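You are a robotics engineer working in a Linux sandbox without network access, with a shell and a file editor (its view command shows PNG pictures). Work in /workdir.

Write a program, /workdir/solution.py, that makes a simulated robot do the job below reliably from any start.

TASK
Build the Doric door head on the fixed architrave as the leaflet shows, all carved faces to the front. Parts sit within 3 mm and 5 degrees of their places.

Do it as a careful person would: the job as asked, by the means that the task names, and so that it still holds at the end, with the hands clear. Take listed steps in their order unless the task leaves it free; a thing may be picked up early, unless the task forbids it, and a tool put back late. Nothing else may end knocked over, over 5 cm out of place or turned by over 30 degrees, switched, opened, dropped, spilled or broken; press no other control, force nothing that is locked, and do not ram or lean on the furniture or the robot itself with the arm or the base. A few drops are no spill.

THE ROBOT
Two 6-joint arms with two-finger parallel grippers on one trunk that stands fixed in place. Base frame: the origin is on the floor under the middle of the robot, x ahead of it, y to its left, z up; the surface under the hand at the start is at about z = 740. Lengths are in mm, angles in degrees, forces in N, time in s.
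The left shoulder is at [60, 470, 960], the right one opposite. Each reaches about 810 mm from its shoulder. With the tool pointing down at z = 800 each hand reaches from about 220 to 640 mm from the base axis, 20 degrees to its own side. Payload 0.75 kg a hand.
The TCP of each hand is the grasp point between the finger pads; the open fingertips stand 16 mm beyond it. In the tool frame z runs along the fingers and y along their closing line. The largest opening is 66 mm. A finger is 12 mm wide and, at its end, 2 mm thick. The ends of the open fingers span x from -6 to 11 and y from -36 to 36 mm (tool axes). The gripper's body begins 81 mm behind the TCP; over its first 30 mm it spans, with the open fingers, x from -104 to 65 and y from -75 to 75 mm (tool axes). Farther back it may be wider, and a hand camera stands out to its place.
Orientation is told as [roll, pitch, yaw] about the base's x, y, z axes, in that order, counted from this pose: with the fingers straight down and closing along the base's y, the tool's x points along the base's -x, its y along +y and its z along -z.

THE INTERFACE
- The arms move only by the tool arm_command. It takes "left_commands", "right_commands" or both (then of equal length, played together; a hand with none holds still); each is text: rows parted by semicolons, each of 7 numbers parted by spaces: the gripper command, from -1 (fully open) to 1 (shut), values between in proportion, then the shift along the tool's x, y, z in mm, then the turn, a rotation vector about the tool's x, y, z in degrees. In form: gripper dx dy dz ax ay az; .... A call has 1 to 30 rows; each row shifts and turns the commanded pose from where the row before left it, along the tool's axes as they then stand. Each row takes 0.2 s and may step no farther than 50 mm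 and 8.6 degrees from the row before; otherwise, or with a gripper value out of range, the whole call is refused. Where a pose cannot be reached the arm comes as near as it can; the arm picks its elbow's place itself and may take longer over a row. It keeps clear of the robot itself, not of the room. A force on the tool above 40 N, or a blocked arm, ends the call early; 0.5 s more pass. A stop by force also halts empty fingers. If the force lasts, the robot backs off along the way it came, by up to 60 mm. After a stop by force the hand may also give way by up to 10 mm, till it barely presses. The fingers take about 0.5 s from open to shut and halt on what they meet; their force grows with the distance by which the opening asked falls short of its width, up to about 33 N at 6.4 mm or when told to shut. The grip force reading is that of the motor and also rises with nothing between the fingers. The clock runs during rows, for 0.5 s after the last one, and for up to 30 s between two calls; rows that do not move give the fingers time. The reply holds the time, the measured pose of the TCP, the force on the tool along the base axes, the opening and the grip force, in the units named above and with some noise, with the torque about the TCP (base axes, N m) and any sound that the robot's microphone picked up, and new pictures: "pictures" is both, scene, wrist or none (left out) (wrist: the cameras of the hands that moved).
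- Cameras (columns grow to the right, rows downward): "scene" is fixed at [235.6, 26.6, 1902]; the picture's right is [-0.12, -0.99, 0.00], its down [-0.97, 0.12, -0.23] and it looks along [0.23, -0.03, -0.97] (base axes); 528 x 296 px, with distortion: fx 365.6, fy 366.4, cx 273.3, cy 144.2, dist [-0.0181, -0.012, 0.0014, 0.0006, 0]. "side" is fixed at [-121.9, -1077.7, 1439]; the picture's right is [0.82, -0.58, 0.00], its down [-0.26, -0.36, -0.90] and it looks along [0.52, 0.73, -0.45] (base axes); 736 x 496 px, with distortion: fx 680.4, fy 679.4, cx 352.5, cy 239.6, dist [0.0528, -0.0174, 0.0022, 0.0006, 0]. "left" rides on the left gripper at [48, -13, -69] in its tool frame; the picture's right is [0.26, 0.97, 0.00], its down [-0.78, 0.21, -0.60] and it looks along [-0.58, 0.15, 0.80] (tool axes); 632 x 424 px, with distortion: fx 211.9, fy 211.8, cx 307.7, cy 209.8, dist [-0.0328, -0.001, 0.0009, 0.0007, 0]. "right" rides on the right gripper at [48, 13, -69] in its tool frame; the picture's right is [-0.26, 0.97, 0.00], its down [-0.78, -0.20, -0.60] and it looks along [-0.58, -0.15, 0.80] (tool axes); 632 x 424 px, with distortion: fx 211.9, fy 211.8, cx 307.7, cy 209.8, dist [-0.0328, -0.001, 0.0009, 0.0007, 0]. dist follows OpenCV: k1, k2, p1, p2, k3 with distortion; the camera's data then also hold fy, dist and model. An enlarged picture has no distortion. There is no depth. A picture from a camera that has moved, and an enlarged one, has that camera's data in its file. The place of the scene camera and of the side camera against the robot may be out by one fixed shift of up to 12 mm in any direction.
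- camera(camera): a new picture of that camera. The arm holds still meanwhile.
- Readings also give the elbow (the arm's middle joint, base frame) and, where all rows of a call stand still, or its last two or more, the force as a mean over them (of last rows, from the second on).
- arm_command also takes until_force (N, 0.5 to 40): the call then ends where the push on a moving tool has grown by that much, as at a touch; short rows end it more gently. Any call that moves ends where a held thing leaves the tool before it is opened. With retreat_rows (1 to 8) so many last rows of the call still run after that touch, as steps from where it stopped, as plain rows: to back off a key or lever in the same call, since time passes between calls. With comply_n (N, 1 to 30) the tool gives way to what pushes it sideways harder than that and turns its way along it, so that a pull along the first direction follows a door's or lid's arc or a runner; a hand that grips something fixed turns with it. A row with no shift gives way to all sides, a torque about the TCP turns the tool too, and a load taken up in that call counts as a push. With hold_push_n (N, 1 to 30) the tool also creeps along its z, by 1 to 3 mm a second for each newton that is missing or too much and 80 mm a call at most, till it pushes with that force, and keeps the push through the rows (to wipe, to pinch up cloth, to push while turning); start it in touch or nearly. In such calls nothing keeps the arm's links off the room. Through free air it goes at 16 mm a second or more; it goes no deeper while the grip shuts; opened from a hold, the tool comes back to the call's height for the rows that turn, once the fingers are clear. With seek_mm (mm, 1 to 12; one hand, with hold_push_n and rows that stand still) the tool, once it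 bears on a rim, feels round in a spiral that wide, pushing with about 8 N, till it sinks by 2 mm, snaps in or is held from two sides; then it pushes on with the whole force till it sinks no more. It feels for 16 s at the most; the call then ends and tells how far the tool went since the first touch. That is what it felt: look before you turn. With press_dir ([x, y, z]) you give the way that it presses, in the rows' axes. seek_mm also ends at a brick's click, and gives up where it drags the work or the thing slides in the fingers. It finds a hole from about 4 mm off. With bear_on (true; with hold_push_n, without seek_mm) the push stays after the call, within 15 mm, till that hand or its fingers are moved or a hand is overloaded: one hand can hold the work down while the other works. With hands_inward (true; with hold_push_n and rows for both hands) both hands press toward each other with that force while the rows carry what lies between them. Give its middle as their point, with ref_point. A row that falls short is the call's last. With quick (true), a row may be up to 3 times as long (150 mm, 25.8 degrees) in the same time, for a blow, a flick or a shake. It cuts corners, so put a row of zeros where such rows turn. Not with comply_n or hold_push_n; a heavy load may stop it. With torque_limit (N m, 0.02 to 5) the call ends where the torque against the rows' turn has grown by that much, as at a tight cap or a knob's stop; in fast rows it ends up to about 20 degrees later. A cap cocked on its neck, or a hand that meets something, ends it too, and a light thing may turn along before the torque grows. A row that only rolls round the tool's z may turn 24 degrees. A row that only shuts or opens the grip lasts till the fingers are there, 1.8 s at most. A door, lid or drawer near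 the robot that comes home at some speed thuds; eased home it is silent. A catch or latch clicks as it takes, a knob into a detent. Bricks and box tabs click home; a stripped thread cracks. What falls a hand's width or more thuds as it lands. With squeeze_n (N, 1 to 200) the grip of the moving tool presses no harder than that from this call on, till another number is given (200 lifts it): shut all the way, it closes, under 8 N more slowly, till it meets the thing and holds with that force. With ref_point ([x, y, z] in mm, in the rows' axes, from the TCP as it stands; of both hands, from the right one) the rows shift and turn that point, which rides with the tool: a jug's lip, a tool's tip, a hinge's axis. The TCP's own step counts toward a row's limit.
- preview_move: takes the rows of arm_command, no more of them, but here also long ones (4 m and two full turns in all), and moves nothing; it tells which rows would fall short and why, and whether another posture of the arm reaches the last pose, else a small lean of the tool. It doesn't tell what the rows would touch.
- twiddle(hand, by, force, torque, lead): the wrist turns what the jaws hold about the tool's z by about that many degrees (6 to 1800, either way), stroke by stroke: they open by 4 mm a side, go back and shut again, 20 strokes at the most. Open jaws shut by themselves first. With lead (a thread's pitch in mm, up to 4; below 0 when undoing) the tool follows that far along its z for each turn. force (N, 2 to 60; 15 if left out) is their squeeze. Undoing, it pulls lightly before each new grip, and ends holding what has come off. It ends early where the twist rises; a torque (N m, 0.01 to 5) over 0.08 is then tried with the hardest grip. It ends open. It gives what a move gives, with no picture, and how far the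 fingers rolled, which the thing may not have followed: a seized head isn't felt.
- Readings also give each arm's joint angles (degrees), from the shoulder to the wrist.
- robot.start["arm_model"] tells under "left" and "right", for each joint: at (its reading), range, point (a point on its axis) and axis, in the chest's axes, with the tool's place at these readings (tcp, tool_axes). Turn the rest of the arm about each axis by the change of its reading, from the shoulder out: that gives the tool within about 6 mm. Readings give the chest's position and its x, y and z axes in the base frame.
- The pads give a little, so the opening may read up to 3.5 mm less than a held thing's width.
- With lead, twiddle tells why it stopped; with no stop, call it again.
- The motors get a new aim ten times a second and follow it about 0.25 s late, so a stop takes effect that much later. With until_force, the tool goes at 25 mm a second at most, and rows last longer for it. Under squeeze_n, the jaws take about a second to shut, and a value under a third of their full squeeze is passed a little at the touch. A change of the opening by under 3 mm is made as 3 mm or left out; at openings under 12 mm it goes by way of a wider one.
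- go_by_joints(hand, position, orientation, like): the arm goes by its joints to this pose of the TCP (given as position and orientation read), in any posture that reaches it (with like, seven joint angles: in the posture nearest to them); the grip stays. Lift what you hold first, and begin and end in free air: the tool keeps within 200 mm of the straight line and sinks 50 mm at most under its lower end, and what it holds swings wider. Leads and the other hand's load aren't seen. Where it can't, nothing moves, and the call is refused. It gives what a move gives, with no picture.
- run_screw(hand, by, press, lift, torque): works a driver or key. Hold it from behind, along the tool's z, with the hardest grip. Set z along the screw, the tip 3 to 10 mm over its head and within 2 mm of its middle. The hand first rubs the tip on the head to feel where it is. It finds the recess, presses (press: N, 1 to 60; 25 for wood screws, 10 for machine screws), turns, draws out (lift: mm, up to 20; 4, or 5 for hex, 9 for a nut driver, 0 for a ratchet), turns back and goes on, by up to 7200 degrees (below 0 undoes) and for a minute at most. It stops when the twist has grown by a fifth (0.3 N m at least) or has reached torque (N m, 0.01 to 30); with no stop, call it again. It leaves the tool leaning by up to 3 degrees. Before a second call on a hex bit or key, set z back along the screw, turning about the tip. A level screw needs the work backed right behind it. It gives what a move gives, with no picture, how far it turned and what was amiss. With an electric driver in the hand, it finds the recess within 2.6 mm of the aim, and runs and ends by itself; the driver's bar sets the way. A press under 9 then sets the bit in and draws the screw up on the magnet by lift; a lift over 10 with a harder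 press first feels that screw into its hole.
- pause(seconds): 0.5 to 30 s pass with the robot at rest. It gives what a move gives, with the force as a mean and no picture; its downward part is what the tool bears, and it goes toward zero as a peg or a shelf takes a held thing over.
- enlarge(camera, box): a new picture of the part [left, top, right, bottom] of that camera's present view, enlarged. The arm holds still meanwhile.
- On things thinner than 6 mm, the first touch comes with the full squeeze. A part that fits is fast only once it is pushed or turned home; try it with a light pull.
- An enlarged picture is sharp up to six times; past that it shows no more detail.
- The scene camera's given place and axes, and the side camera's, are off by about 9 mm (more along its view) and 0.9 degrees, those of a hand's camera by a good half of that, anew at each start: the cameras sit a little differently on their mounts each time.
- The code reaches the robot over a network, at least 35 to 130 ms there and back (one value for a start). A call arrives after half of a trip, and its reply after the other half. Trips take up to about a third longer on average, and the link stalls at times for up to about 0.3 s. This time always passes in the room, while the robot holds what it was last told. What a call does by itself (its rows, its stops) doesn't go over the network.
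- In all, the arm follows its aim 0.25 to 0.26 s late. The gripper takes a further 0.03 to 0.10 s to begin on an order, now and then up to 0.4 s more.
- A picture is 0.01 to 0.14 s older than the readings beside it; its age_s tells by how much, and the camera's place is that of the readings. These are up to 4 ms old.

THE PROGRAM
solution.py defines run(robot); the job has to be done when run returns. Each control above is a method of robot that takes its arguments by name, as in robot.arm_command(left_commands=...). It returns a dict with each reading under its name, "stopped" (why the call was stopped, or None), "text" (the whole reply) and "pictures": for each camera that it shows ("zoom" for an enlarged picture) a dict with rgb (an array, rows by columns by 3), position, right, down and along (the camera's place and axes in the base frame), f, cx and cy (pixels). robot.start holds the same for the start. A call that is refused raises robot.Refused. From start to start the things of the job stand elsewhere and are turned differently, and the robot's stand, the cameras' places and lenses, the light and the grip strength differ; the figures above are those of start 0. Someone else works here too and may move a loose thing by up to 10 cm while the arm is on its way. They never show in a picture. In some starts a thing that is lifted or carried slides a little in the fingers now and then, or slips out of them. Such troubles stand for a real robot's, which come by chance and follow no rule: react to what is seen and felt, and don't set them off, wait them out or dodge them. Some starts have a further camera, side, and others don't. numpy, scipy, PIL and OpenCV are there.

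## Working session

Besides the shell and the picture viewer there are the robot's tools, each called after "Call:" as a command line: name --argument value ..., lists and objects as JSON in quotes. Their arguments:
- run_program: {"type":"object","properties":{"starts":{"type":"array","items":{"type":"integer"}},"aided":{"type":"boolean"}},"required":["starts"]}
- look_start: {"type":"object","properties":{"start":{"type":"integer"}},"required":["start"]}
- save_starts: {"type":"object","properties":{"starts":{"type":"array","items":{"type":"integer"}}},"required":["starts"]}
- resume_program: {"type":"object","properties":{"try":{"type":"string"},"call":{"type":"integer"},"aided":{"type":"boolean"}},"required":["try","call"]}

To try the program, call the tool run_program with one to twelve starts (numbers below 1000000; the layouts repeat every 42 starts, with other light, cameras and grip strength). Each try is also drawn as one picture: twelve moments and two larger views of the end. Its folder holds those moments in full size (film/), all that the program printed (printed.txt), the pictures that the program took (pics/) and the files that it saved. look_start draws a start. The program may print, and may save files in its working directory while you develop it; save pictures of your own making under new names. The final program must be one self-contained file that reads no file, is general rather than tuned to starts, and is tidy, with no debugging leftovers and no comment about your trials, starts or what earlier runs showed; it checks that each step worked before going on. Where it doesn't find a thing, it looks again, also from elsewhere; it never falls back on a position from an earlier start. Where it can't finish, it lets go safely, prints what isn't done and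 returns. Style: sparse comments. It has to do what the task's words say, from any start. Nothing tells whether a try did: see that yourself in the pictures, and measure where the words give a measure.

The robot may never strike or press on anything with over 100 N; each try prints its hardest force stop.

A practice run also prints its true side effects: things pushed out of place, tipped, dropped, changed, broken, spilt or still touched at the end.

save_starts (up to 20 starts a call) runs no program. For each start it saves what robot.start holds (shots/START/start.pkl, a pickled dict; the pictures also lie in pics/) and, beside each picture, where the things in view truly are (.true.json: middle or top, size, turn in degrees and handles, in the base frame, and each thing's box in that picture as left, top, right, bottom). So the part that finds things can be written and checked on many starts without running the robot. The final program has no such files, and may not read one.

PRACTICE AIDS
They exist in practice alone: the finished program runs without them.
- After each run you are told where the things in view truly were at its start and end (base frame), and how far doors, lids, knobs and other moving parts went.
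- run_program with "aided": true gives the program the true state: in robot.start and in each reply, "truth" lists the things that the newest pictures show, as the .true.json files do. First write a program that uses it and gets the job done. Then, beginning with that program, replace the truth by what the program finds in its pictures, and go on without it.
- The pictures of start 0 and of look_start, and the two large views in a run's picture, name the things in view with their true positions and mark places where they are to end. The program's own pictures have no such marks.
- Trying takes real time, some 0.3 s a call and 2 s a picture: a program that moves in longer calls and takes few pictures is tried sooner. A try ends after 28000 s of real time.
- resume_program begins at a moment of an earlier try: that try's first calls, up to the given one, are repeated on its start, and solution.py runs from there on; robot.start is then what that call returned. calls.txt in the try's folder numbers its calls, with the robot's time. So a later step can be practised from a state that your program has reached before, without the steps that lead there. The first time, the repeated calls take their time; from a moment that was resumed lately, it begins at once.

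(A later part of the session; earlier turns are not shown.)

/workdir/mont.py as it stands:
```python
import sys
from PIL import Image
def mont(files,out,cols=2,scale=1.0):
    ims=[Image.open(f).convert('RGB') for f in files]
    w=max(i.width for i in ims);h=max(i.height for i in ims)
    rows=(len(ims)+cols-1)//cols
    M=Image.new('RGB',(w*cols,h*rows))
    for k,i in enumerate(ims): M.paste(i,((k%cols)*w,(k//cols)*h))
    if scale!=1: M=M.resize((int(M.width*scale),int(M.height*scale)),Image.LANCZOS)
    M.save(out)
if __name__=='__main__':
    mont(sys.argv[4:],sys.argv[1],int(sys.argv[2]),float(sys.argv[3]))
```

View /workdir/v/a.png

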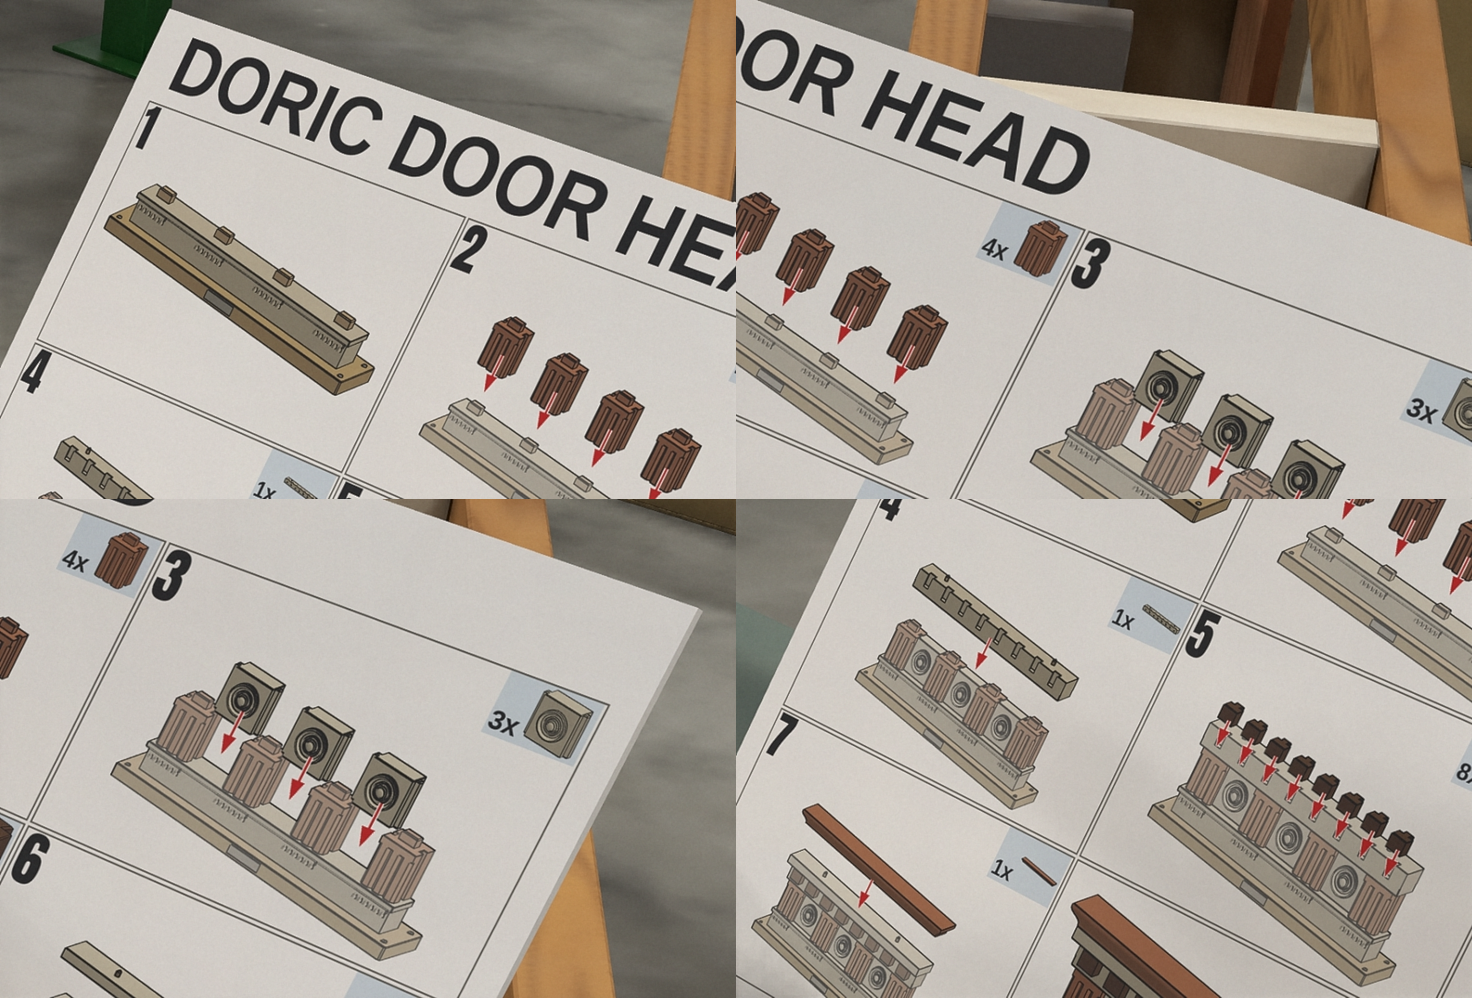

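View /workdir/v/b.png

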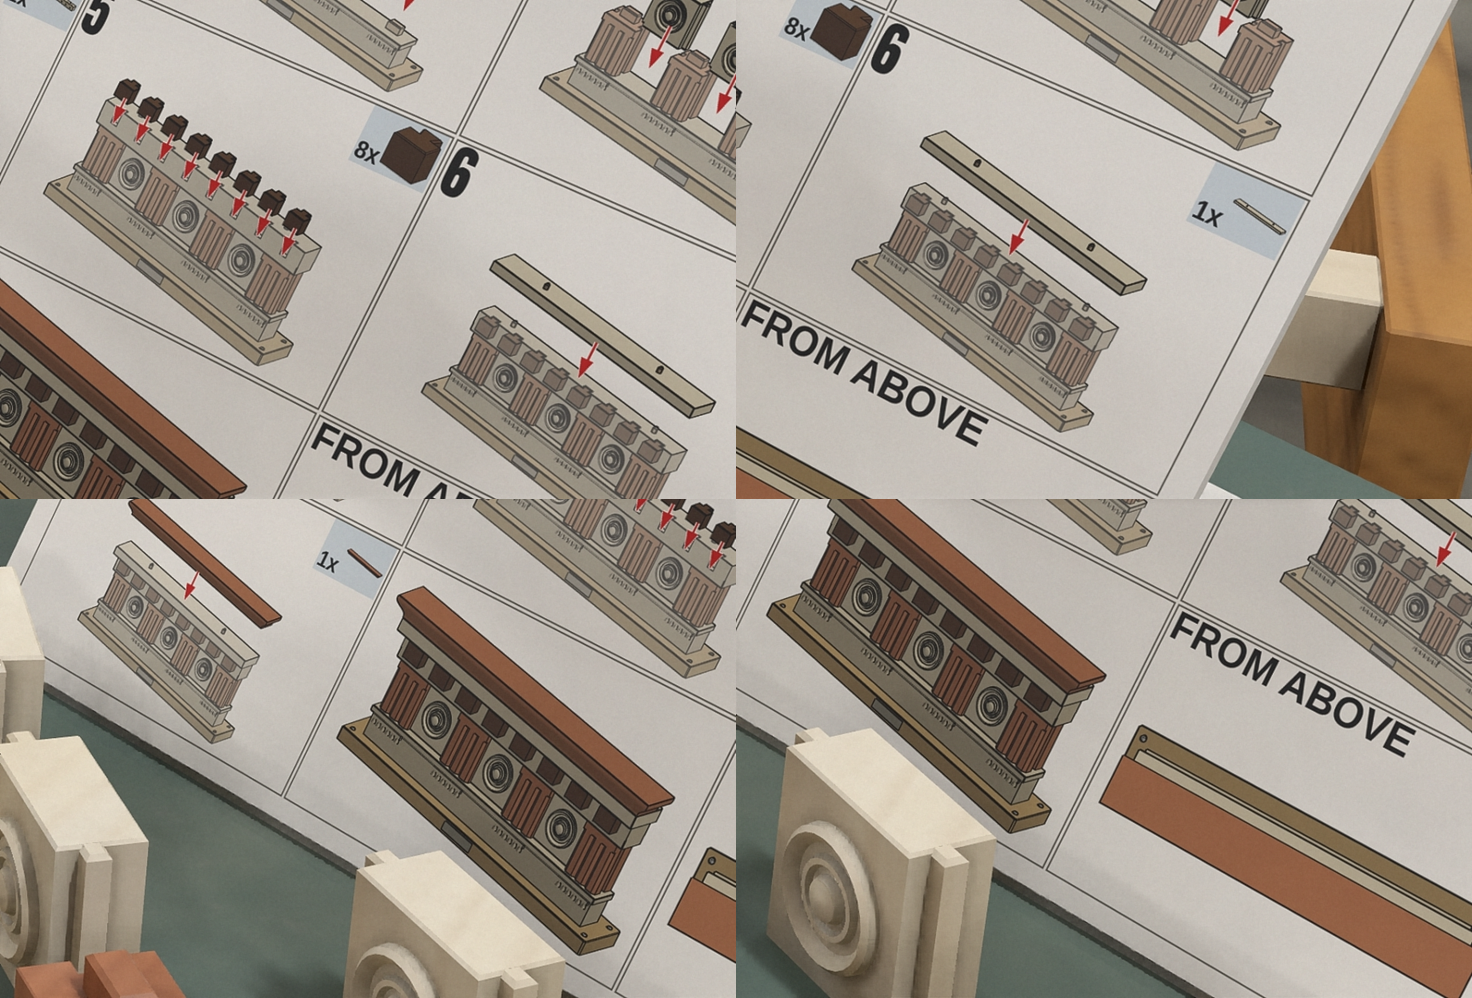

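View /workdir/v/c.png

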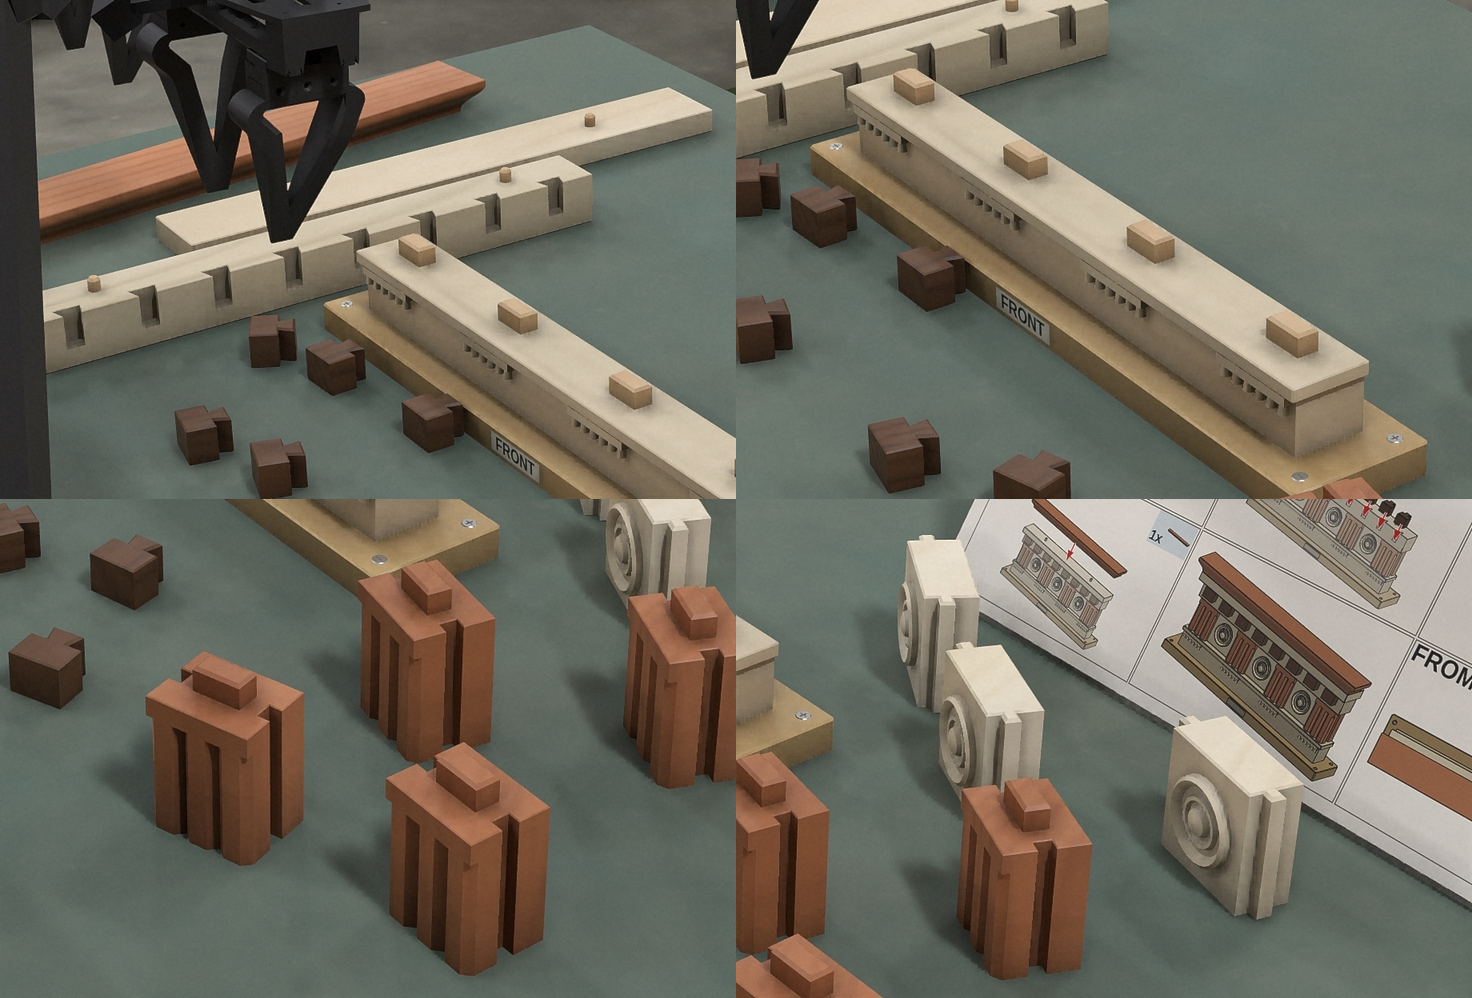

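```bash
cd /workdir; ls shots/1 shots/1/pics; for i in $(seq 0 19); do ls shots/$i/pics | grep -c side.png; done | tr '\n' ' '; python3 mont.py v/a.png 3 1 $(for i in 1 2 3 4 5 6 7 8 9 10 11 12; do echo shots/$i/pics/000_scene.png; done); python3 - <<'E'
import pickle,json
for i in range(20):
    s=pickle.load(open(f'shots/{i}/start.pkl','rb'))
    print(i,s['left_position'],s['right_position'],s['chest position'],[ (k,p['rgb'].shape,p['f']) for k,p in s['pictures'].items()], s['pictures']['scene']['position'])
print(s.keys(), s['pictures']['left'].keys())
E
```

```text
shots/1:
pics
start.pkl

shots/1/pics:
000_left.json
000_left.png
000_left.true.json
000_right.json
000_right.png
000_right.true.json
000_scene.json
000_scene.png
000_scene.true.json
000_side.json
000_side.png
000_side.true.json
1 1 1 1 1 1 1 1 1 1 1 1 1 1 1 1 1 1 1 1 0 [385.6, 158.9, 978.7] [322.6, -142.1, 1012.6] [-0.2, -0.0, 959.9] [('scene', (296, 528, 3), 365.6), ('right', (424, 632, 3), 211.9), ('left', (424, 632, 3), 211.9), ('side', (496, 736, 3), 680.4)] [ 235.6   26.6 1902. ]
1 [375.9, 181.5, 979.0] [303.3, -181.1, 1093.6] [-0.1, -0.1, 960.0] [('scene', (296, 528, 3), 404.3), ('right', (424, 632, 3), 211.9), ('left', (424, 632, 3), 211.9), ('side', (496, 736, 3), 552.6)] [  81.4  -67.8 2201.2]
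2 [279.5, 72.2, 1044.5] [357.0, -216.6, 1069.2] [0.0, -0.1, 960.0] [('scene', (296, 528, 3), 335.7), ('right', (424, 632, 3), 211.9), ('left', (424, 632, 3), 211.9), ('side', (496, 736, 3), 520.8)] [ 221.5 -110.2 1891.1]
3 [336.7, 105.0, 978.4] [365.0, -201.3, 1026.6] [0.0, -0.0, 959.9] [('scene', (296, 528, 3), 404.3), ('right', (424, 632, 3), 211.9), ('left', (424, 632, 3), 211.9), ('side', (496, 736, 3), 592.8)] [ 123.  -271.  2188.9]
4 [313.3, 164.3, 1054.6] [330.8, -122.0, 999.4] [0.1, -0.1, 960.1] [('scene', (296, 528, 3), 333.9), ('right', (424, 632, 3), 211.9), ('left', (424, 632, 3), 211.9), ('side', (496, 736, 3), 527.1)] [ 230.1   60.1 1919.3]
5 [263.0, 121.0, 1072.4] [319.0, -722.3, 991.8] [0.2, 0.0, 959.8] [('scene', (296, 528, 3), 343.6), ('right', (424, 632, 3), 211.9), ('left', (424, 632, 3), 211.9), ('side', (496, 736, 3), 533.4)] [ 210.2 -147.4 1987. ]
6 [333.7, 114.5, 978.7] [321.5, -145.0, 1046.6] [-0.1, 0.3, 960.0] [('scene', (296, 528, 3), 365.3), ('right', (424, 632, 3), 211.9), ('left', (424, 632, 3), 211.9), ('side', (496, 736, 3), 596.7)] [ 839.1   58.9 2268.7]
7 [389.5, 147.9, 978.5] [311.1, -166.2, 1084.0] [-0.1, -0.0, 960.0] [('scene', (296, 528, 3), 404.3), ('right', (424, 632, 3), 211.9), ('left', (424, 632, 3), 211.9), ('side', (496, 736, 3), 588.4)] [ 727.2   62.6 2290.3]
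8 [337.6, 101.2, 978.0] [376.9, -178.7, 1009.4] [0.0, -0.0, 960.2] [('scene', (296, 528, 3), 286.6), ('right', (424, 632, 3), 211.9), ('left', (424, 632, 3), 211.9), ('side', (496, 736, 3), 680.4)] [ 526.   260.7 1926.3]
9 [365.7, 202.2, 1009.5] [324.6, -138.2, 1027.0] [-0.1, -0.1, 960.1] [('scene', (296, 528, 3), 378.4), ('right', (424, 632, 3), 211.9), ('left', (424, 632, 3), 211.9), ('side', (496, 736, 3), 680.4)] [  83.  -368.8 2229. ]
10 [338.6, 97.0, 978.6] [310.7, -167.2, 1078.1] [-0.1, 0.1, 960.1] [('scene', (296, 528, 3), 320.8), ('right', (424, 632, 3), 211.9), ('left', (424, 632, 3), 211.9), ('side', (496, 736, 3), 680.4)] [ 314.  -257.6 1860.7]
11 [332.1, 117.4, 978.7] [300.6, -185.7, 1086.7] [-0.1, -0.2, 959.9] [('scene', (296, 528, 3), 307.7), ('right', (424, 632, 3), 211.9), ('left', (424, 632, 3), 211.9), ('side', (496, 736, 3), 598.8)] [ 260.1 -161.7 1890.3]
12 [266.6, 112.6, 1065.7] [308.1, -173.0, 1109.1] [0.0, 0.0, 960.1] [('scene', (296, 528, 3), 404.3), ('right', (424, 632, 3), 211.9), ('left', (424, 632, 3), 211.9), ('side', (496, 736, 3), 596.8)] [ -35.8  -49.6 2205. ]
13 [325.1, 137.8, 1003.5] [367.6, -195.5, 1006.2] [0.1, -0.0, 959.9] [('scene', (296, 528, 3), 309.5), ('right', (424, 632, 3), 211.9), ('left', (424, 632, 3), 211.9), ('side', (496, 736, 3), 558.6)] [ 263.3  -92.8 1921.9]
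14 [333.7, 113.1, 978.2] [269.8, -102.8, 1069.0] [0.2, 0.0, 960.0] [('scene', (296, 528, 3), 312.0), ('right', (424, 632, 3), 211.9), ('left', (424, 632, 3), 211.9), ('side', (496, 736, 3), 572.1)] [ 219.6  121.8 1889.2]
15 [349.2, 43.6, 977.3] [365.9, -264.9, 1075.1] [0.0, -0.0, 960.0] [('scene', (296, 528, 3), 360.7), ('right', (424, 632, 3), 211.9), ('left', (424, 632, 3), 211.9), ('side', (496, 736, 3), 631.6)] [ 194.1 -168.6 1908. ]
16 [348.9, 47.1, 977.2] [436.6, -333.0, 1044.6] [-0.0, 0.1, 959.9] [('scene', (296, 528, 3), 404.3), ('right', (424, 632, 3), 211.9), ('left', (424, 632, 3), 211.9), ('side', (496, 736, 3), 680.4)] [  65.1  -52.5 2249.4]
17 [274.0, 91.5, 1059.7] [320.1, -149.0, 1031.3] [-0.2, -0.1, 959.9] [('scene', (296, 528, 3), 340.7), ('right', (424, 632, 3), 211.9), ('left', (424, 632, 3), 211.9), ('side', (496, 736, 3), 591.8)] [ 278.6 -252.3 1903.5]
18 [338.4, 97.7, 978.7] [370.0, -192.6, 1024.1] [-0.1, -0.1, 960.0] [('scene', (296, 528, 3), 404.3), ('right', (424, 632, 3), 211.9), ('left', (424, 632, 3), 211.9), ('side', (496, 736, 3), 562.0)] [   7.5  -60.3 2228.4]
19 [266.5, 112.3, 1075.6] [327.8, -129.8, 1018.5] [0.0, -0.1, 960.1] [('scene', (296, 528, 3), 365.2), ('right', (424, 632, 3), 211.9), ('left', (424, 632, 3), 211.9), ('side', (496, 736, 3), 558.3)] [ 790.8  170.9 2270.5]
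dict_keys(['stopped', 'text', 't', 'left_position', 'left_orientation', 'left_wrist_force', 'left_moment', 'left_finger_gap', 'left_gripper_force', 'left_joint angles', 'left_elbow', 'right_position', 'right_orientation', 'right_wrist_force', 'right_moment', 'right_finger_gap', 'right_gripper_force', 'right_joint angles', 'right_elbow', 'chest position', 'chest axes', 'pictures', 'arm_model']) dict_keys(['position', 'right', 'down', 'along', 'f', 'cx', 'cy', 'fy', 'dist', 'model', 'age_s', 'rgb'])
```

View /workdir/v/a.png

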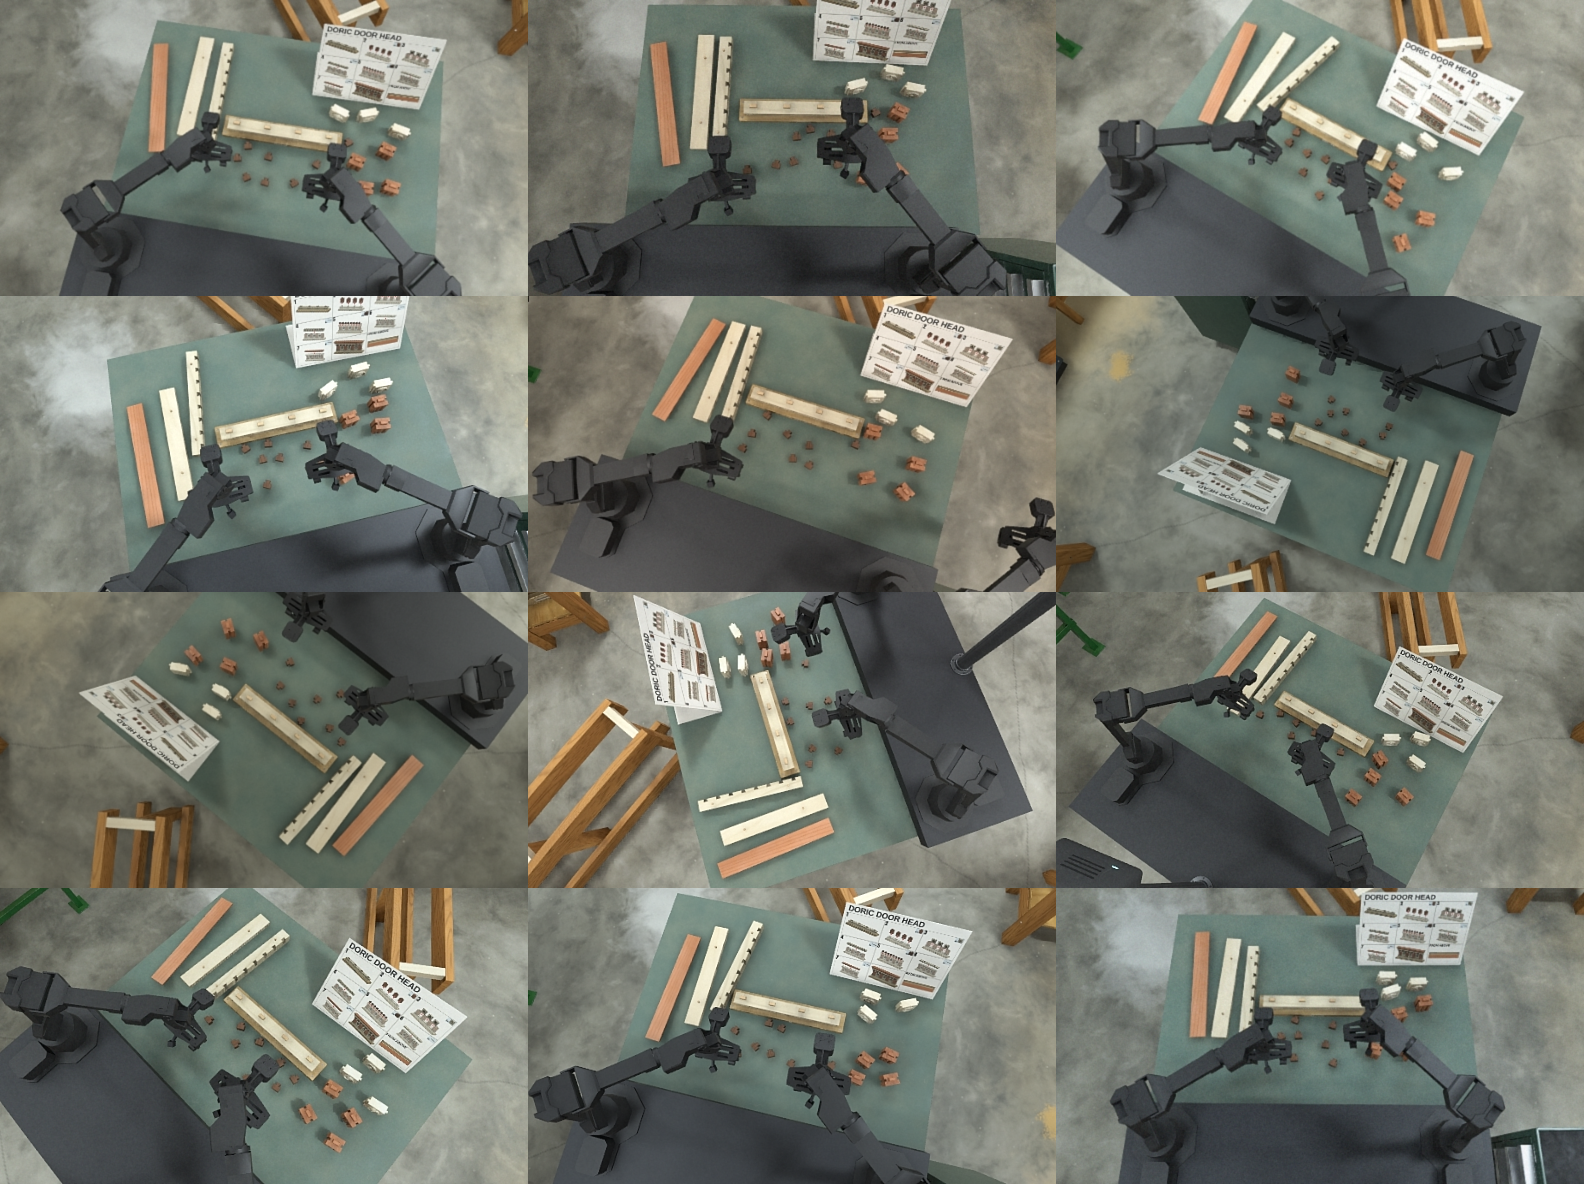

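```bash
cd /workdir; python3 - <<'E'
import pickle,json,collections,numpy as np
D=collections.defaultdict(list)
for i in range(20):
    seen={}
    for c in ['scene','side','left','right']:
        t=json.load(open(f'shots/{i}/pics/000_{c}.true.json'))
        for th in t['things']:
            seen[(th['name'],tuple(th['centre']))]=th
        ks=set(t.keys())
    print(i,collections.Counter(k[0] for k in seen), ks)
    for k,th in seen.items(): D[k[0]].append(th['centre']+[th['yaw']]+th['size']+th['foot_top_z'])
np.set_printoptions(suppress=True,linewidth=200)
for k,v in D.items():
    v=np.array(v);print(k,len(v));print(v.min(0));print(v.max(0))
print(np.array(D['slotted dentil band']))
for i in range(20):
    s=pickle.load(open(f'shots/{i}/start.pkl','rb'))
    print(i,s['pictures']['side']['position'],s['pictures']['side']['along'],s['left_orientation'],s['right_orientation'],s['arm_model']['left']['point'][1],s['arm_model']['right']['point'][1])
E
```

```text
0 Counter({'dovetailed dentil': 8, 'grooved triglyph': 4, 'rosette panel': 3, 'slotted dentil band': 1}) {'things', 'time_s'}
1 Counter({'dovetailed dentil': 8, 'grooved triglyph': 4, 'rosette panel': 3, 'slotted dentil band': 1}) {'things', 'time_s'}
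2 Counter({'dovetailed dentil': 8, 'grooved triglyph': 4, 'rosette panel': 3, 'slotted dentil band': 1}) {'things', 'time_s'}
3 Counter({'dovetailed dentil': 8, 'grooved triglyph': 4, 'rosette panel': 3, 'slotted dentil band': 1}) {'things', 'time_s'}
4 Counter({'dovetailed dentil': 8, 'grooved triglyph': 4, 'rosette panel': 3, 'slotted dentil band': 1}) {'things', 'time_s'}
5 Counter({'dovetailed dentil': 8, 'grooved triglyph': 4, 'rosette panel': 3, 'slotted dentil band': 1}) {'things', 'time_s'}
6 Counter({'dovetailed dentil': 8, 'grooved triglyph': 4, 'rosette panel': 3, 'slotted dentil band': 1}) {'things', 'time_s'}
7 Counter({'dovetailed dentil': 8, 'grooved triglyph': 4, 'rosette panel': 3, 'slotted dentil band': 1}) {'things', 'time_s'}
8 Counter({'dovetailed dentil': 8, 'grooved triglyph': 4, 'rosette panel': 3, 'slotted dentil band': 1}) {'things', 'time_s'}
9 Counter({'dovetailed dentil': 8, 'grooved triglyph': 4, 'rosette panel': 3, 'slotted dentil band': 1}) {'things', 'time_s'}
10 Counter({'dovetailed dentil': 8, 'grooved triglyph': 4, 'rosette panel': 3, 'slotted dentil band': 1}) {'things', 'time_s'}
11 Counter({'dovetailed dentil': 8, 'grooved triglyph': 4, 'rosette panel': 3, 'slotted dentil band': 1}) {'things', 'time_s'}
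12 Counter({'dovetailed dentil': 8, 'grooved triglyph': 4, 'rosette panel': 3, 'slotted dentil band': 1}) {'things', 'time_s'}
13 Counter({'dovetailed dentil': 8, 'grooved triglyph': 4, 'rosette panel': 3, 'slotted dentil band': 1}) {'things', 'time_s'}
14 Counter({'dovetailed dentil': 8, 'grooved triglyph': 4, 'rosette panel': 3, 'slotted dentil band': 1}) {'things', 'time_s'}
15 Counter({'dovetailed dentil': 8, 'grooved triglyph': 4, 'rosette panel': 3, 'slotted dentil band': 1}) {'things', 'time_s'}
16 Counter({'dovetailed dentil': 8, 'grooved triglyph': 4, 'rosette panel': 3, 'slotted dentil band': 1}) {'things', 'time_s'}
17 Counter({'dovetailed dentil': 8, 'grooved triglyph': 4, 'rosette panel': 3, 'slotted dentil band': 1}) {'things', 'time_s'}
18 Counter({'dovetailed dentil': 8, 'grooved triglyph': 4, 'rosette panel': 3, 'slotted dentil band': 1}) {'things', 'time_s'}
19 Counter({'dovetailed dentil': 8, 'grooved triglyph': 4, 'rosette panel': 3, 'slotted dentil band': 1}) {'things', 'time_s'}
grooved triglyph 80
[ 331. -561.  779. -135.   52.   40.   78.  740.  818.]
[ 641. -195.  779.  -56.   52.   40.   78.  740.  818.]
rosette panel 60
[ 604. -527.  773. -124.   74.   33.   66.  740.  805.]
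[ 723. -220.  773.  -46.   74.   33.   66.  740.  805.]
slotted dentil band 20
[557. 150. 762. -14. 410.  42.  45. 740. 785.]
[739. 266. 762.   3. 410.  42.  45. 740. 785.]
dovetailed dentil 160
[ 332. -373.  751. -136.   28.   28.   23.  740.  763.]
[579. 231. 751. -43.  28.  28.  23. 740. 763.]
[[557. 266. 762.  -1. 410.  42.  45. 740. 785.]
 [703. 250. 762.   1. 410.  42.  45. 740. 785.]
 [633. 167. 762.  -1. 410.  42.  45. 740. 785.]
 [715. 215. 762. -14. 410.  42.  45. 740. 785.]
 [721. 257. 762.  -6. 410.  42.  45. 740. 785.]
 [630. 257. 762.   3. 410.  42.  45. 740. 785.]
 [719. 236. 762.   0. 410.  42.  45. 740. 785.]
 [697. 251. 762.  -4. 410.  42.  45. 740. 785.]
 [739. 228. 762.  -4. 410.  42.  45. 740. 785.]
 [712. 261. 762.  -3. 410.  42.  45. 740. 785.]
 [699. 240. 762.  -5. 410.  42.  45. 740. 785.]
 [703. 218. 762. -10. 410.  42.  45. 740. 785.]
 [612. 246. 762.  -1. 410.  42.  45. 740. 785.]
 [720. 237. 762.   2. 410.  42.  45. 740. 785.]
 [558. 257. 762.  -1. 410.  42.  45. 740. 785.]
 [646. 154. 762.   2. 410.  42.  45. 740. 785.]
 [706. 150. 762.   0. 410.  42.  45. 740. 785.]
 [731. 250. 762.  -6. 410.  42.  45. 740. 785.]
 [578. 265. 762.  -1. 410.  42.  45. 740. 785.]
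 [598. 250. 762.  -2. 410.  42.  45. 740. 785.]]
0 [ -121.9 -1077.7  1439. ] [ 0.5162  0.7314 -0.4456] [0.6, 0.7, -0.2] [-0.7, 0.5, 0.2] [60.0, 470.0, 0.0] [60.0, -470.0, 0.0]
1 [ 172.4 -877.1 1123.4] [ 0.4172  0.859  -0.2968] [0.6, 0.6, -0.2] [-0.7, 0.5, 0.2] [60.0, 470.0, 0.0] [60.0, -470.0, 0.0]
2 [ 173.3  808.6 1321.9] [ 0.3158 -0.7854 -0.5323] [0.9, 0.5, -0.2] [-0.6, 0.6, 0.1] [60.0, 470.0, 0.0] [60.0, -470.0, 0.0]
3 [ 403.8 -907.9 1299.7] [ 0.1289  0.857  -0.4989] [0.7, 0.5, -0.2] [-0.5, 0.8, 0.2] [60.0, 470.0, 0.0] [60.0, -470.0, 0.0]
4 [ 228.1 -921.  1266.2] [ 0.3094  0.8575 -0.4111] [0.7, 0.4, -0.1] [-0.7, 0.5, 0.2] [60.0, 470.0, 0.0] [60.0, -470.0, 0.0]
5 [  79.4  855.6 1262.8] [ 0.4323 -0.7652 -0.477 ] [0.8, 0.4, -0.2] [1.1, 1.1, -0.1] [60.0, 470.0, 0.0] [60.0, -470.0, 0.0]
6 [ 294.9 -945.1 1244.2] [ 0.3027  0.8631 -0.4041] [0.8, 0.5, -0.3] [-0.6, 0.6, 0.3] [60.0, 470.0, 0.0] [60.0, -470.0, 0.0]
7 [  59.6 -937.  1154. ] [ 0.5229  0.8017 -0.2896] [0.6, 0.6, -0.3] [-0.6, 0.5, 0.2] [60.0, 470.0, 0.0] [60.0, -470.0, 0.0]
8 [  119.6 -1266.9  1258.9] [ 0.331   0.8947 -0.2998] [0.8, 0.6, -0.2] [-0.7, 0.7, 0.3] [60.0, 470.0, 0.0] [60.0, -470.0, 0.0]
9 [   85.7 -1314.2  1239.8] [ 0.337   0.9022 -0.2692] [0.6, 0.6, -0.1] [-0.7, 0.5, 0.2] [60.0, 470.0, 0.0] [60.0, -470.0, 0.0]
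10 [  179.4 -1151.5  1470.9] [ 0.2787  0.8257 -0.4905] [0.6, 0.4, -0.2] [-0.6, 0.5, 0.2] [60.0, 470.0, 0.0] [60.0, -470.0, 0.0]
11 [ 106.5  885.7 1114.8] [ 0.4286 -0.8479 -0.3119] [0.7, 0.6, -0.2] [-0.7, 0.5, 0.2] [60.0, 470.0, 0.0] [60.0, -470.0, 0.0]
12 [  364.7 -1009.5  1191. ] [ 0.1751  0.9199 -0.3508] [0.8, 0.4, -0.2] [-0.7, 0.4, 0.2] [60.0, 470.0, 0.0] [60.0, -470.0, 0.0]
13 [ 191.6 -907.4 1291.9] [ 0.3645  0.8063 -0.4659] [0.7, 0.6, -0.2] [-0.5, 0.8, 0.2] [60.0, 470.0, 0.0] [60.0, -470.0, 0.0]
14 [ 297.3 -977.8 1078.2] [ 0.2718  0.9372 -0.2186] [0.7, 0.6, -0.2] [-0.7, 0.4, 0.3] [60.0, 470.0, 0.0] [60.0, -470.0, 0.0]
15 [  -2.7 -934.4 1233.4] [ 0.5843  0.7208 -0.3728] [0.8, 0.6, -0.3] [-0.5, 0.7, 0.1] [60.0, 470.0, 0.0] [60.0, -470.0, 0.0]
16 [  -37.5 -1279.6  1409.9] [ 0.4335  0.794  -0.4262] [0.9, 0.6, -0.3] [-0.2, 0.7, 0.1] [60.0, 470.0, 0.0] [60.0, -470.0, 0.0]
17 [ 423.4 -925.9 1347. ] [ 0.1058  0.8358 -0.5387] [0.9, 0.4, -0.2] [-0.5, 0.5, 0.3] [60.0, 470.0, 0.0] [60.0, -470.0, 0.0]
18 [ 101.4  928.4 1205.9] [ 0.423  -0.8093 -0.4076] [0.6, 0.5, -0.2] [-0.7, 0.6, 0.2] [60.0, 470.0, 0.0] [60.0, -470.0, 0.0]
19 [ 154.7 -849.1 1298.2] [ 0.4168  0.7886 -0.452 ] [0.8, 0.5, -0.2] [-0.7, 0.6, 0.2] [60.0, 470.0, 0.0] [60.0, -470.0, 0.0]
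```

Call:
look_start --start 1

```text
t: 0.0
left_position: [375.9, 181.5, 979.0]
left_orientation: [0.6, 0.6, -0.2]
left_wrist_force: [0.1, 0.5, -0.1]
left_moment: [0.07, -0.01, 0.03]
left_finger_gap: 66.0
left_gripper_force: 0.0
left_joint angles: [42.4, 15.1, 0.0, 85.5, -0.1, 80.2, 42.2]
left_elbow: [160.0, 378.0, 1234.0]
right_position: [303.3, -181.1, 1093.6]
right_orientation: [-0.7, 0.5, 0.2]
right_wrist_force: [0.6, -0.1, 0.2]
right_moment: [0.01, -0.01, 0.02]
right_finger_gap: 66.0
right_gripper_force: 0.1
right_joint angles: [49.9, 4.6, 0.0, 78.0, 0.0, 98.3, 49.6]
right_elbow: [114.1, -406.0, 1254.0]
chest position: [-0.1, -0.1, 960.0]
chest axes: [[1.0, -0.0002, 0.0], [0.0002, 1.0, 0.0], [0.0, 0.0, 1.0]]
pictures: runs/003_start1/pics/000_scene.png, runs/003_start1/pics/000_right.png, runs/003_start1/pics/000_left.png, runs/003_start1/pics/000_side.png
```

View /workdir/runs/002_start0/film.png

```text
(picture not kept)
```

```bash
cd /workdir; cat > solution.py <<'E'
import numpy as np, os, time, sys, pickle
from scipy.spatial.transform import Rotation as Rot
def show(r,h='right'):
    print(r['t'],r[h+'_position'],r[h+'_orientation'],r[h+'_wrist_force'],r[h+'_joint angles'],r['stopped'])
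def run(robot):
    print(os.getcwd(),os.listdir('.'),os.path.exists('/workdir/mont.py'),os.cpu_count(),sys.version)
    import cv2, scipy; print(cv2.__version__,np.__version__,scipy.__version__)
    t0=time.time()
    show(robot.start)
    for i in range(3):
        r=robot.arm_command(right_commands='-1 0 0 0 0 0 0');show(r)
    print(r['text']); print(r.keys()); print(time.time()-t0)
    print('x steps 1mm')
    for i in range(10):
        r=robot.arm_command(right_commands='-1 -1 0 0 0 0 0');show(r)
    print('back')
    for i in range(10):
        r=robot.arm_command(right_commands='-1 1 0 0 0 0 0');show(r)
    print('y steps')
    for i in range(10):
        r=robot.arm_command(right_commands='-1 0 1 0 0 0 0');show(r)
    for i in range(10):
        r=robot.arm_command(right_commands='-1 0 -1 0 0 0 0');show(r)
    print('z steps')
    for i in range(10):
        r=robot.arm_command(right_commands='-1 0 0 1 0 0 0');show(r)
    for i in range(10):
        r=robot.arm_command(right_commands='-1 0 0 -1 0 0 0');show(r)
    print('yaw steps')
    for i in range(6):
        r=robot.arm_command(right_commands='-1 0 0 0 0 0 0.3');show(r)
    for i in range(6):
        r=robot.arm_command(right_commands='-1 0 0 0 0 0 -0.3');show(r)
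    print(time.time()-t0)
    r=robot.pause(seconds=3);show(r)
    for p in [[400,-150,900],[500,-150,900],[600,-150,900],[500,-150,900],[500,50,900],[500,-150,900]]:
        r=robot.go_by_joints(hand='right',position=p,orientation=[0,0,0]) if p[1]<0 else r;print(p);show(r)
        r=robot.arm_command(right_commands='-1 0 0 0 0 0 0');show(r)
    print(r['text'])
    print(time.time()-t0)
    r=robot.preview_move(right_commands='-1 -300 0 0 0 0 0');print(r)
    r=robot.camera(camera='right');print(r['text'],r.keys())
    print(time.time()-t0)
    r=robot.enlarge(camera='right',box=[158,106,474,318]);print(r['text'],r.keys(),{k:v for k,v in r['pictures']['zoom'].items() if k!='rgb'})
    print(time.time()-t0)
E
```

```text
(no output)
```

Call:
run_program --starts '[0]'

```text
start 0: the program crashed; ended at 67 s after 81 calls; force stops 0; side effects: none; picture: runs/004_start0/film.png
truly, at the start (base frame, mm): grooved triglyph middle [380.0, -336.0, 779.0], turned -71.0 degrees; grooved triglyph middle [420.0, -445.0, 779.0], turned -90.0 degrees; grooved triglyph middle [492.0, -330.0, 779.0], turned -100.0 degrees; grooved triglyph middle [573.0, -412.0, 779.0], turned -114.0 degrees; rosette panel middle [695.0, -222.0, 773.0], turned -124.0 degrees; rosette panel middle [640.0, -319.0, 773.0], turned -115.0 degrees; rosette panel middle [682.0, -431.0, 773.0], turned -105.0 degrees; slotted dentil band middle [557.0, 266.0, 762.0], turned -1.0 degrees; dovetailed dentil middle [486.0, 187.0, 751.0], turned -120.0 degrees; dovetailed dentil middle [398.0, 104.0, 751.0], turned -102.0 degrees; dovetailed dentil middle [502.0, 134.0, 751.0], turned -88.0 degrees; dovetailed dentil middle [513.0, 39.0, 751.0], turned -90.0 degrees; dovetailed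 dentil middle [414.0, 43.0, 751.0], turned -108.0 degrees; dovetailed dentil middle [412.0, -102.0, 751.0], turned -102.0 degrees; dovetailed dentil middle [446.0, -163.0, 751.0], turned -74.0 degrees; dovetailed dentil middle [372.0, -209.0, 751.0], turned -67.0 degrees
truly, at the end (base frame, mm): grooved triglyph middle [380.0, -336.0, 779.0], turned -71.0 degrees; grooved triglyph middle [420.0, -445.0, 779.0], turned -90.0 degrees; grooved triglyph middle [492.0, -330.0, 779.0], turned -100.0 degrees; grooved triglyph middle [573.0, -412.0, 779.0], turned -114.0 degrees; rosette panel middle [695.0, -222.0, 773.0], turned -124.0 degrees; rosette panel middle [640.0, -319.0, 773.0], turned -115.0 degrees; rosette panel middle [682.0, -431.0, 773.0], turned -105.0 degrees; slotted dentil band middle [557.0, 266.0, 762.0], turned -1.0 degrees; dovetailed dentil middle [486.0, 187.0, 751.0], turned -120.0 degrees; dovetailed dentil middle [398.0, 104.0, 751.0], turned -102.0 degrees; dovetailed dentil middle [502.0, 134.0, 751.0], turned -88.0 degrees; dovetailed dentil middle [513.0, 39.0, 751.0], turned -90.0 degrees; dovetailed dentil middle [414.0, 43.0, 751.0], turned -108.0 degrees; dovetailed dentil middle [412.0, -102.0, 751.0], turned -102.0 degrees; dovetailed dentil middle [446.0, -163.0, 751.0], turned -74.0 degrees; dovetailed dentil middle [372.0, -209.0, 751.0], turned -67.0 degrees
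-142.1, 1007.2] [-1.3, 1.2, 0.0] [-2.4, -1.7, -3.2] [51.3, 13.4, 0.0, 82.5, 0.1, 85.8, 51.2] None
52.0 [322.5, -141.9, 1007.7] [-1.3, 1.1, -0.2] [-0.7, -0.2, -4.0] [51.3, 13.4, 0.0, 82.4, 0.1, 85.9, 51.5] None
52.8 [322.4, -141.9, 1007.8] [-1.3, 1.1, -0.6] [1.5, 2.5, -1.7] [51.3, 13.4, 0.0, 82.4, 0.1, 85.9, 51.8] None
53.6 [322.5, -141.9, 1007.9] [-1.3, 1.1, -0.9] [2.1, 1.1, -1.1] [51.3, 13.4, 0.0, 82.4, 0.1, 85.9, 52.1] None
54.4 [322.5, -141.9, 1008.0] [-1.3, 1.0, -1.2] [2.2, 1.5, -1.7] [51.3, 13.4, 0.0, 82.4, 0.1, 85.9, 52.5] None
55.2 [322.5, -141.9, 1008.1] [-1.2, 1.0, -1.2] [0.6, 2.7, -1.4] [51.3, 13.4, 0.0, 82.4, 0.1, 85.9, 52.5] None
56.0 [322.5, -141.9, 1008.2] [-1.2, 1.0, -1.2] [0.9, 1.4, -1.0] [51.3, 13.4, 0.0, 82.4, 0.1, 85.9, 52.5] None
56.8 [322.5, -141.9, 1008.3] [-1.2, 1.0, -0.9] [2.8, 4.4, 0.8] [51.3, 13.4, 0.0, 82.4, 0.1, 85.8, 52.1] None
57.6 [322.5, -141.8, 1008.6] [-1.2, 1.0, -0.6] [2.1, 1.9, -1.2] [51.3, 13.3, 0.0, 82.4, 0.1, 85.8, 51.8] None
58.4 [322.5, -141.8, 1008.8] [-1.2, 1.0, -0.2] [2.0, 2.1, 0.0] [51.3, 13.3, 0.0, 82.4, 0.1, 85.8, 51.5] None
59.2 [322.5, -141.8, 1008.9] [-1.1, 1.0, 0.1] [1.5, 2.5, -0.1] [51.3, 13.3, 0.0, 82.4, 0.1, 85.8, 51.1] None
46.36787152290344
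62.8 [322.6, -141.6, 1009.0] [-1.1, 0.9, 0.2] [2.4, 3.1, 0.0] [51.3, 13.3, 0.0, 82.4, 0.1, 85.8, 51.1] None
[400, -150, 900]
63.9 [398.9, -151.6, 898.0] [-0.2, 0.3, -0.1] [1.8, 0.3, 2.1] [43.2, 26.1, 0.0, 84.5, 0.1, 69.8, 43.2] None
64.7 [398.9, -151.7, 896.1] [-0.3, 0.4, -0.1] [-0.4, -1.3, 1.9] [43.2, 26.3, 0.0, 84.6, 0.1, 69.6, 43.2] None
[500, -150, 900]
66.0 [497.3, -152.4, 891.7] [-0.6, 0.9, -0.1] [-9.6, -6.9, -0.6] [36.0, 42.9, 0.0, 56.3, 0.1, 81.9, 36.0] None
66.8 [497.5, -152.3, 891.8] [-0.6, 0.8, -0.1] [-9.2, -7.7, -0.9] [36.0, 42.9, 0.0, 56.2, 0.1, 81.9, 36.0] None
Traceback (most recent call last):
  File "solution.py", line 37, in run
    r=robot.go_by_joints(hand='right',position=p,orientation=[0,0,0]) if p[1]<0 else r;print(p);show(r)
      ~~~~~~~~~~~~~~~~~~^^^^^^^^^^^^^^^^^^^^^^^^^^^^^^^^^^^^^^^^^^^^^
Refused: it found no way there; nothing moved
```

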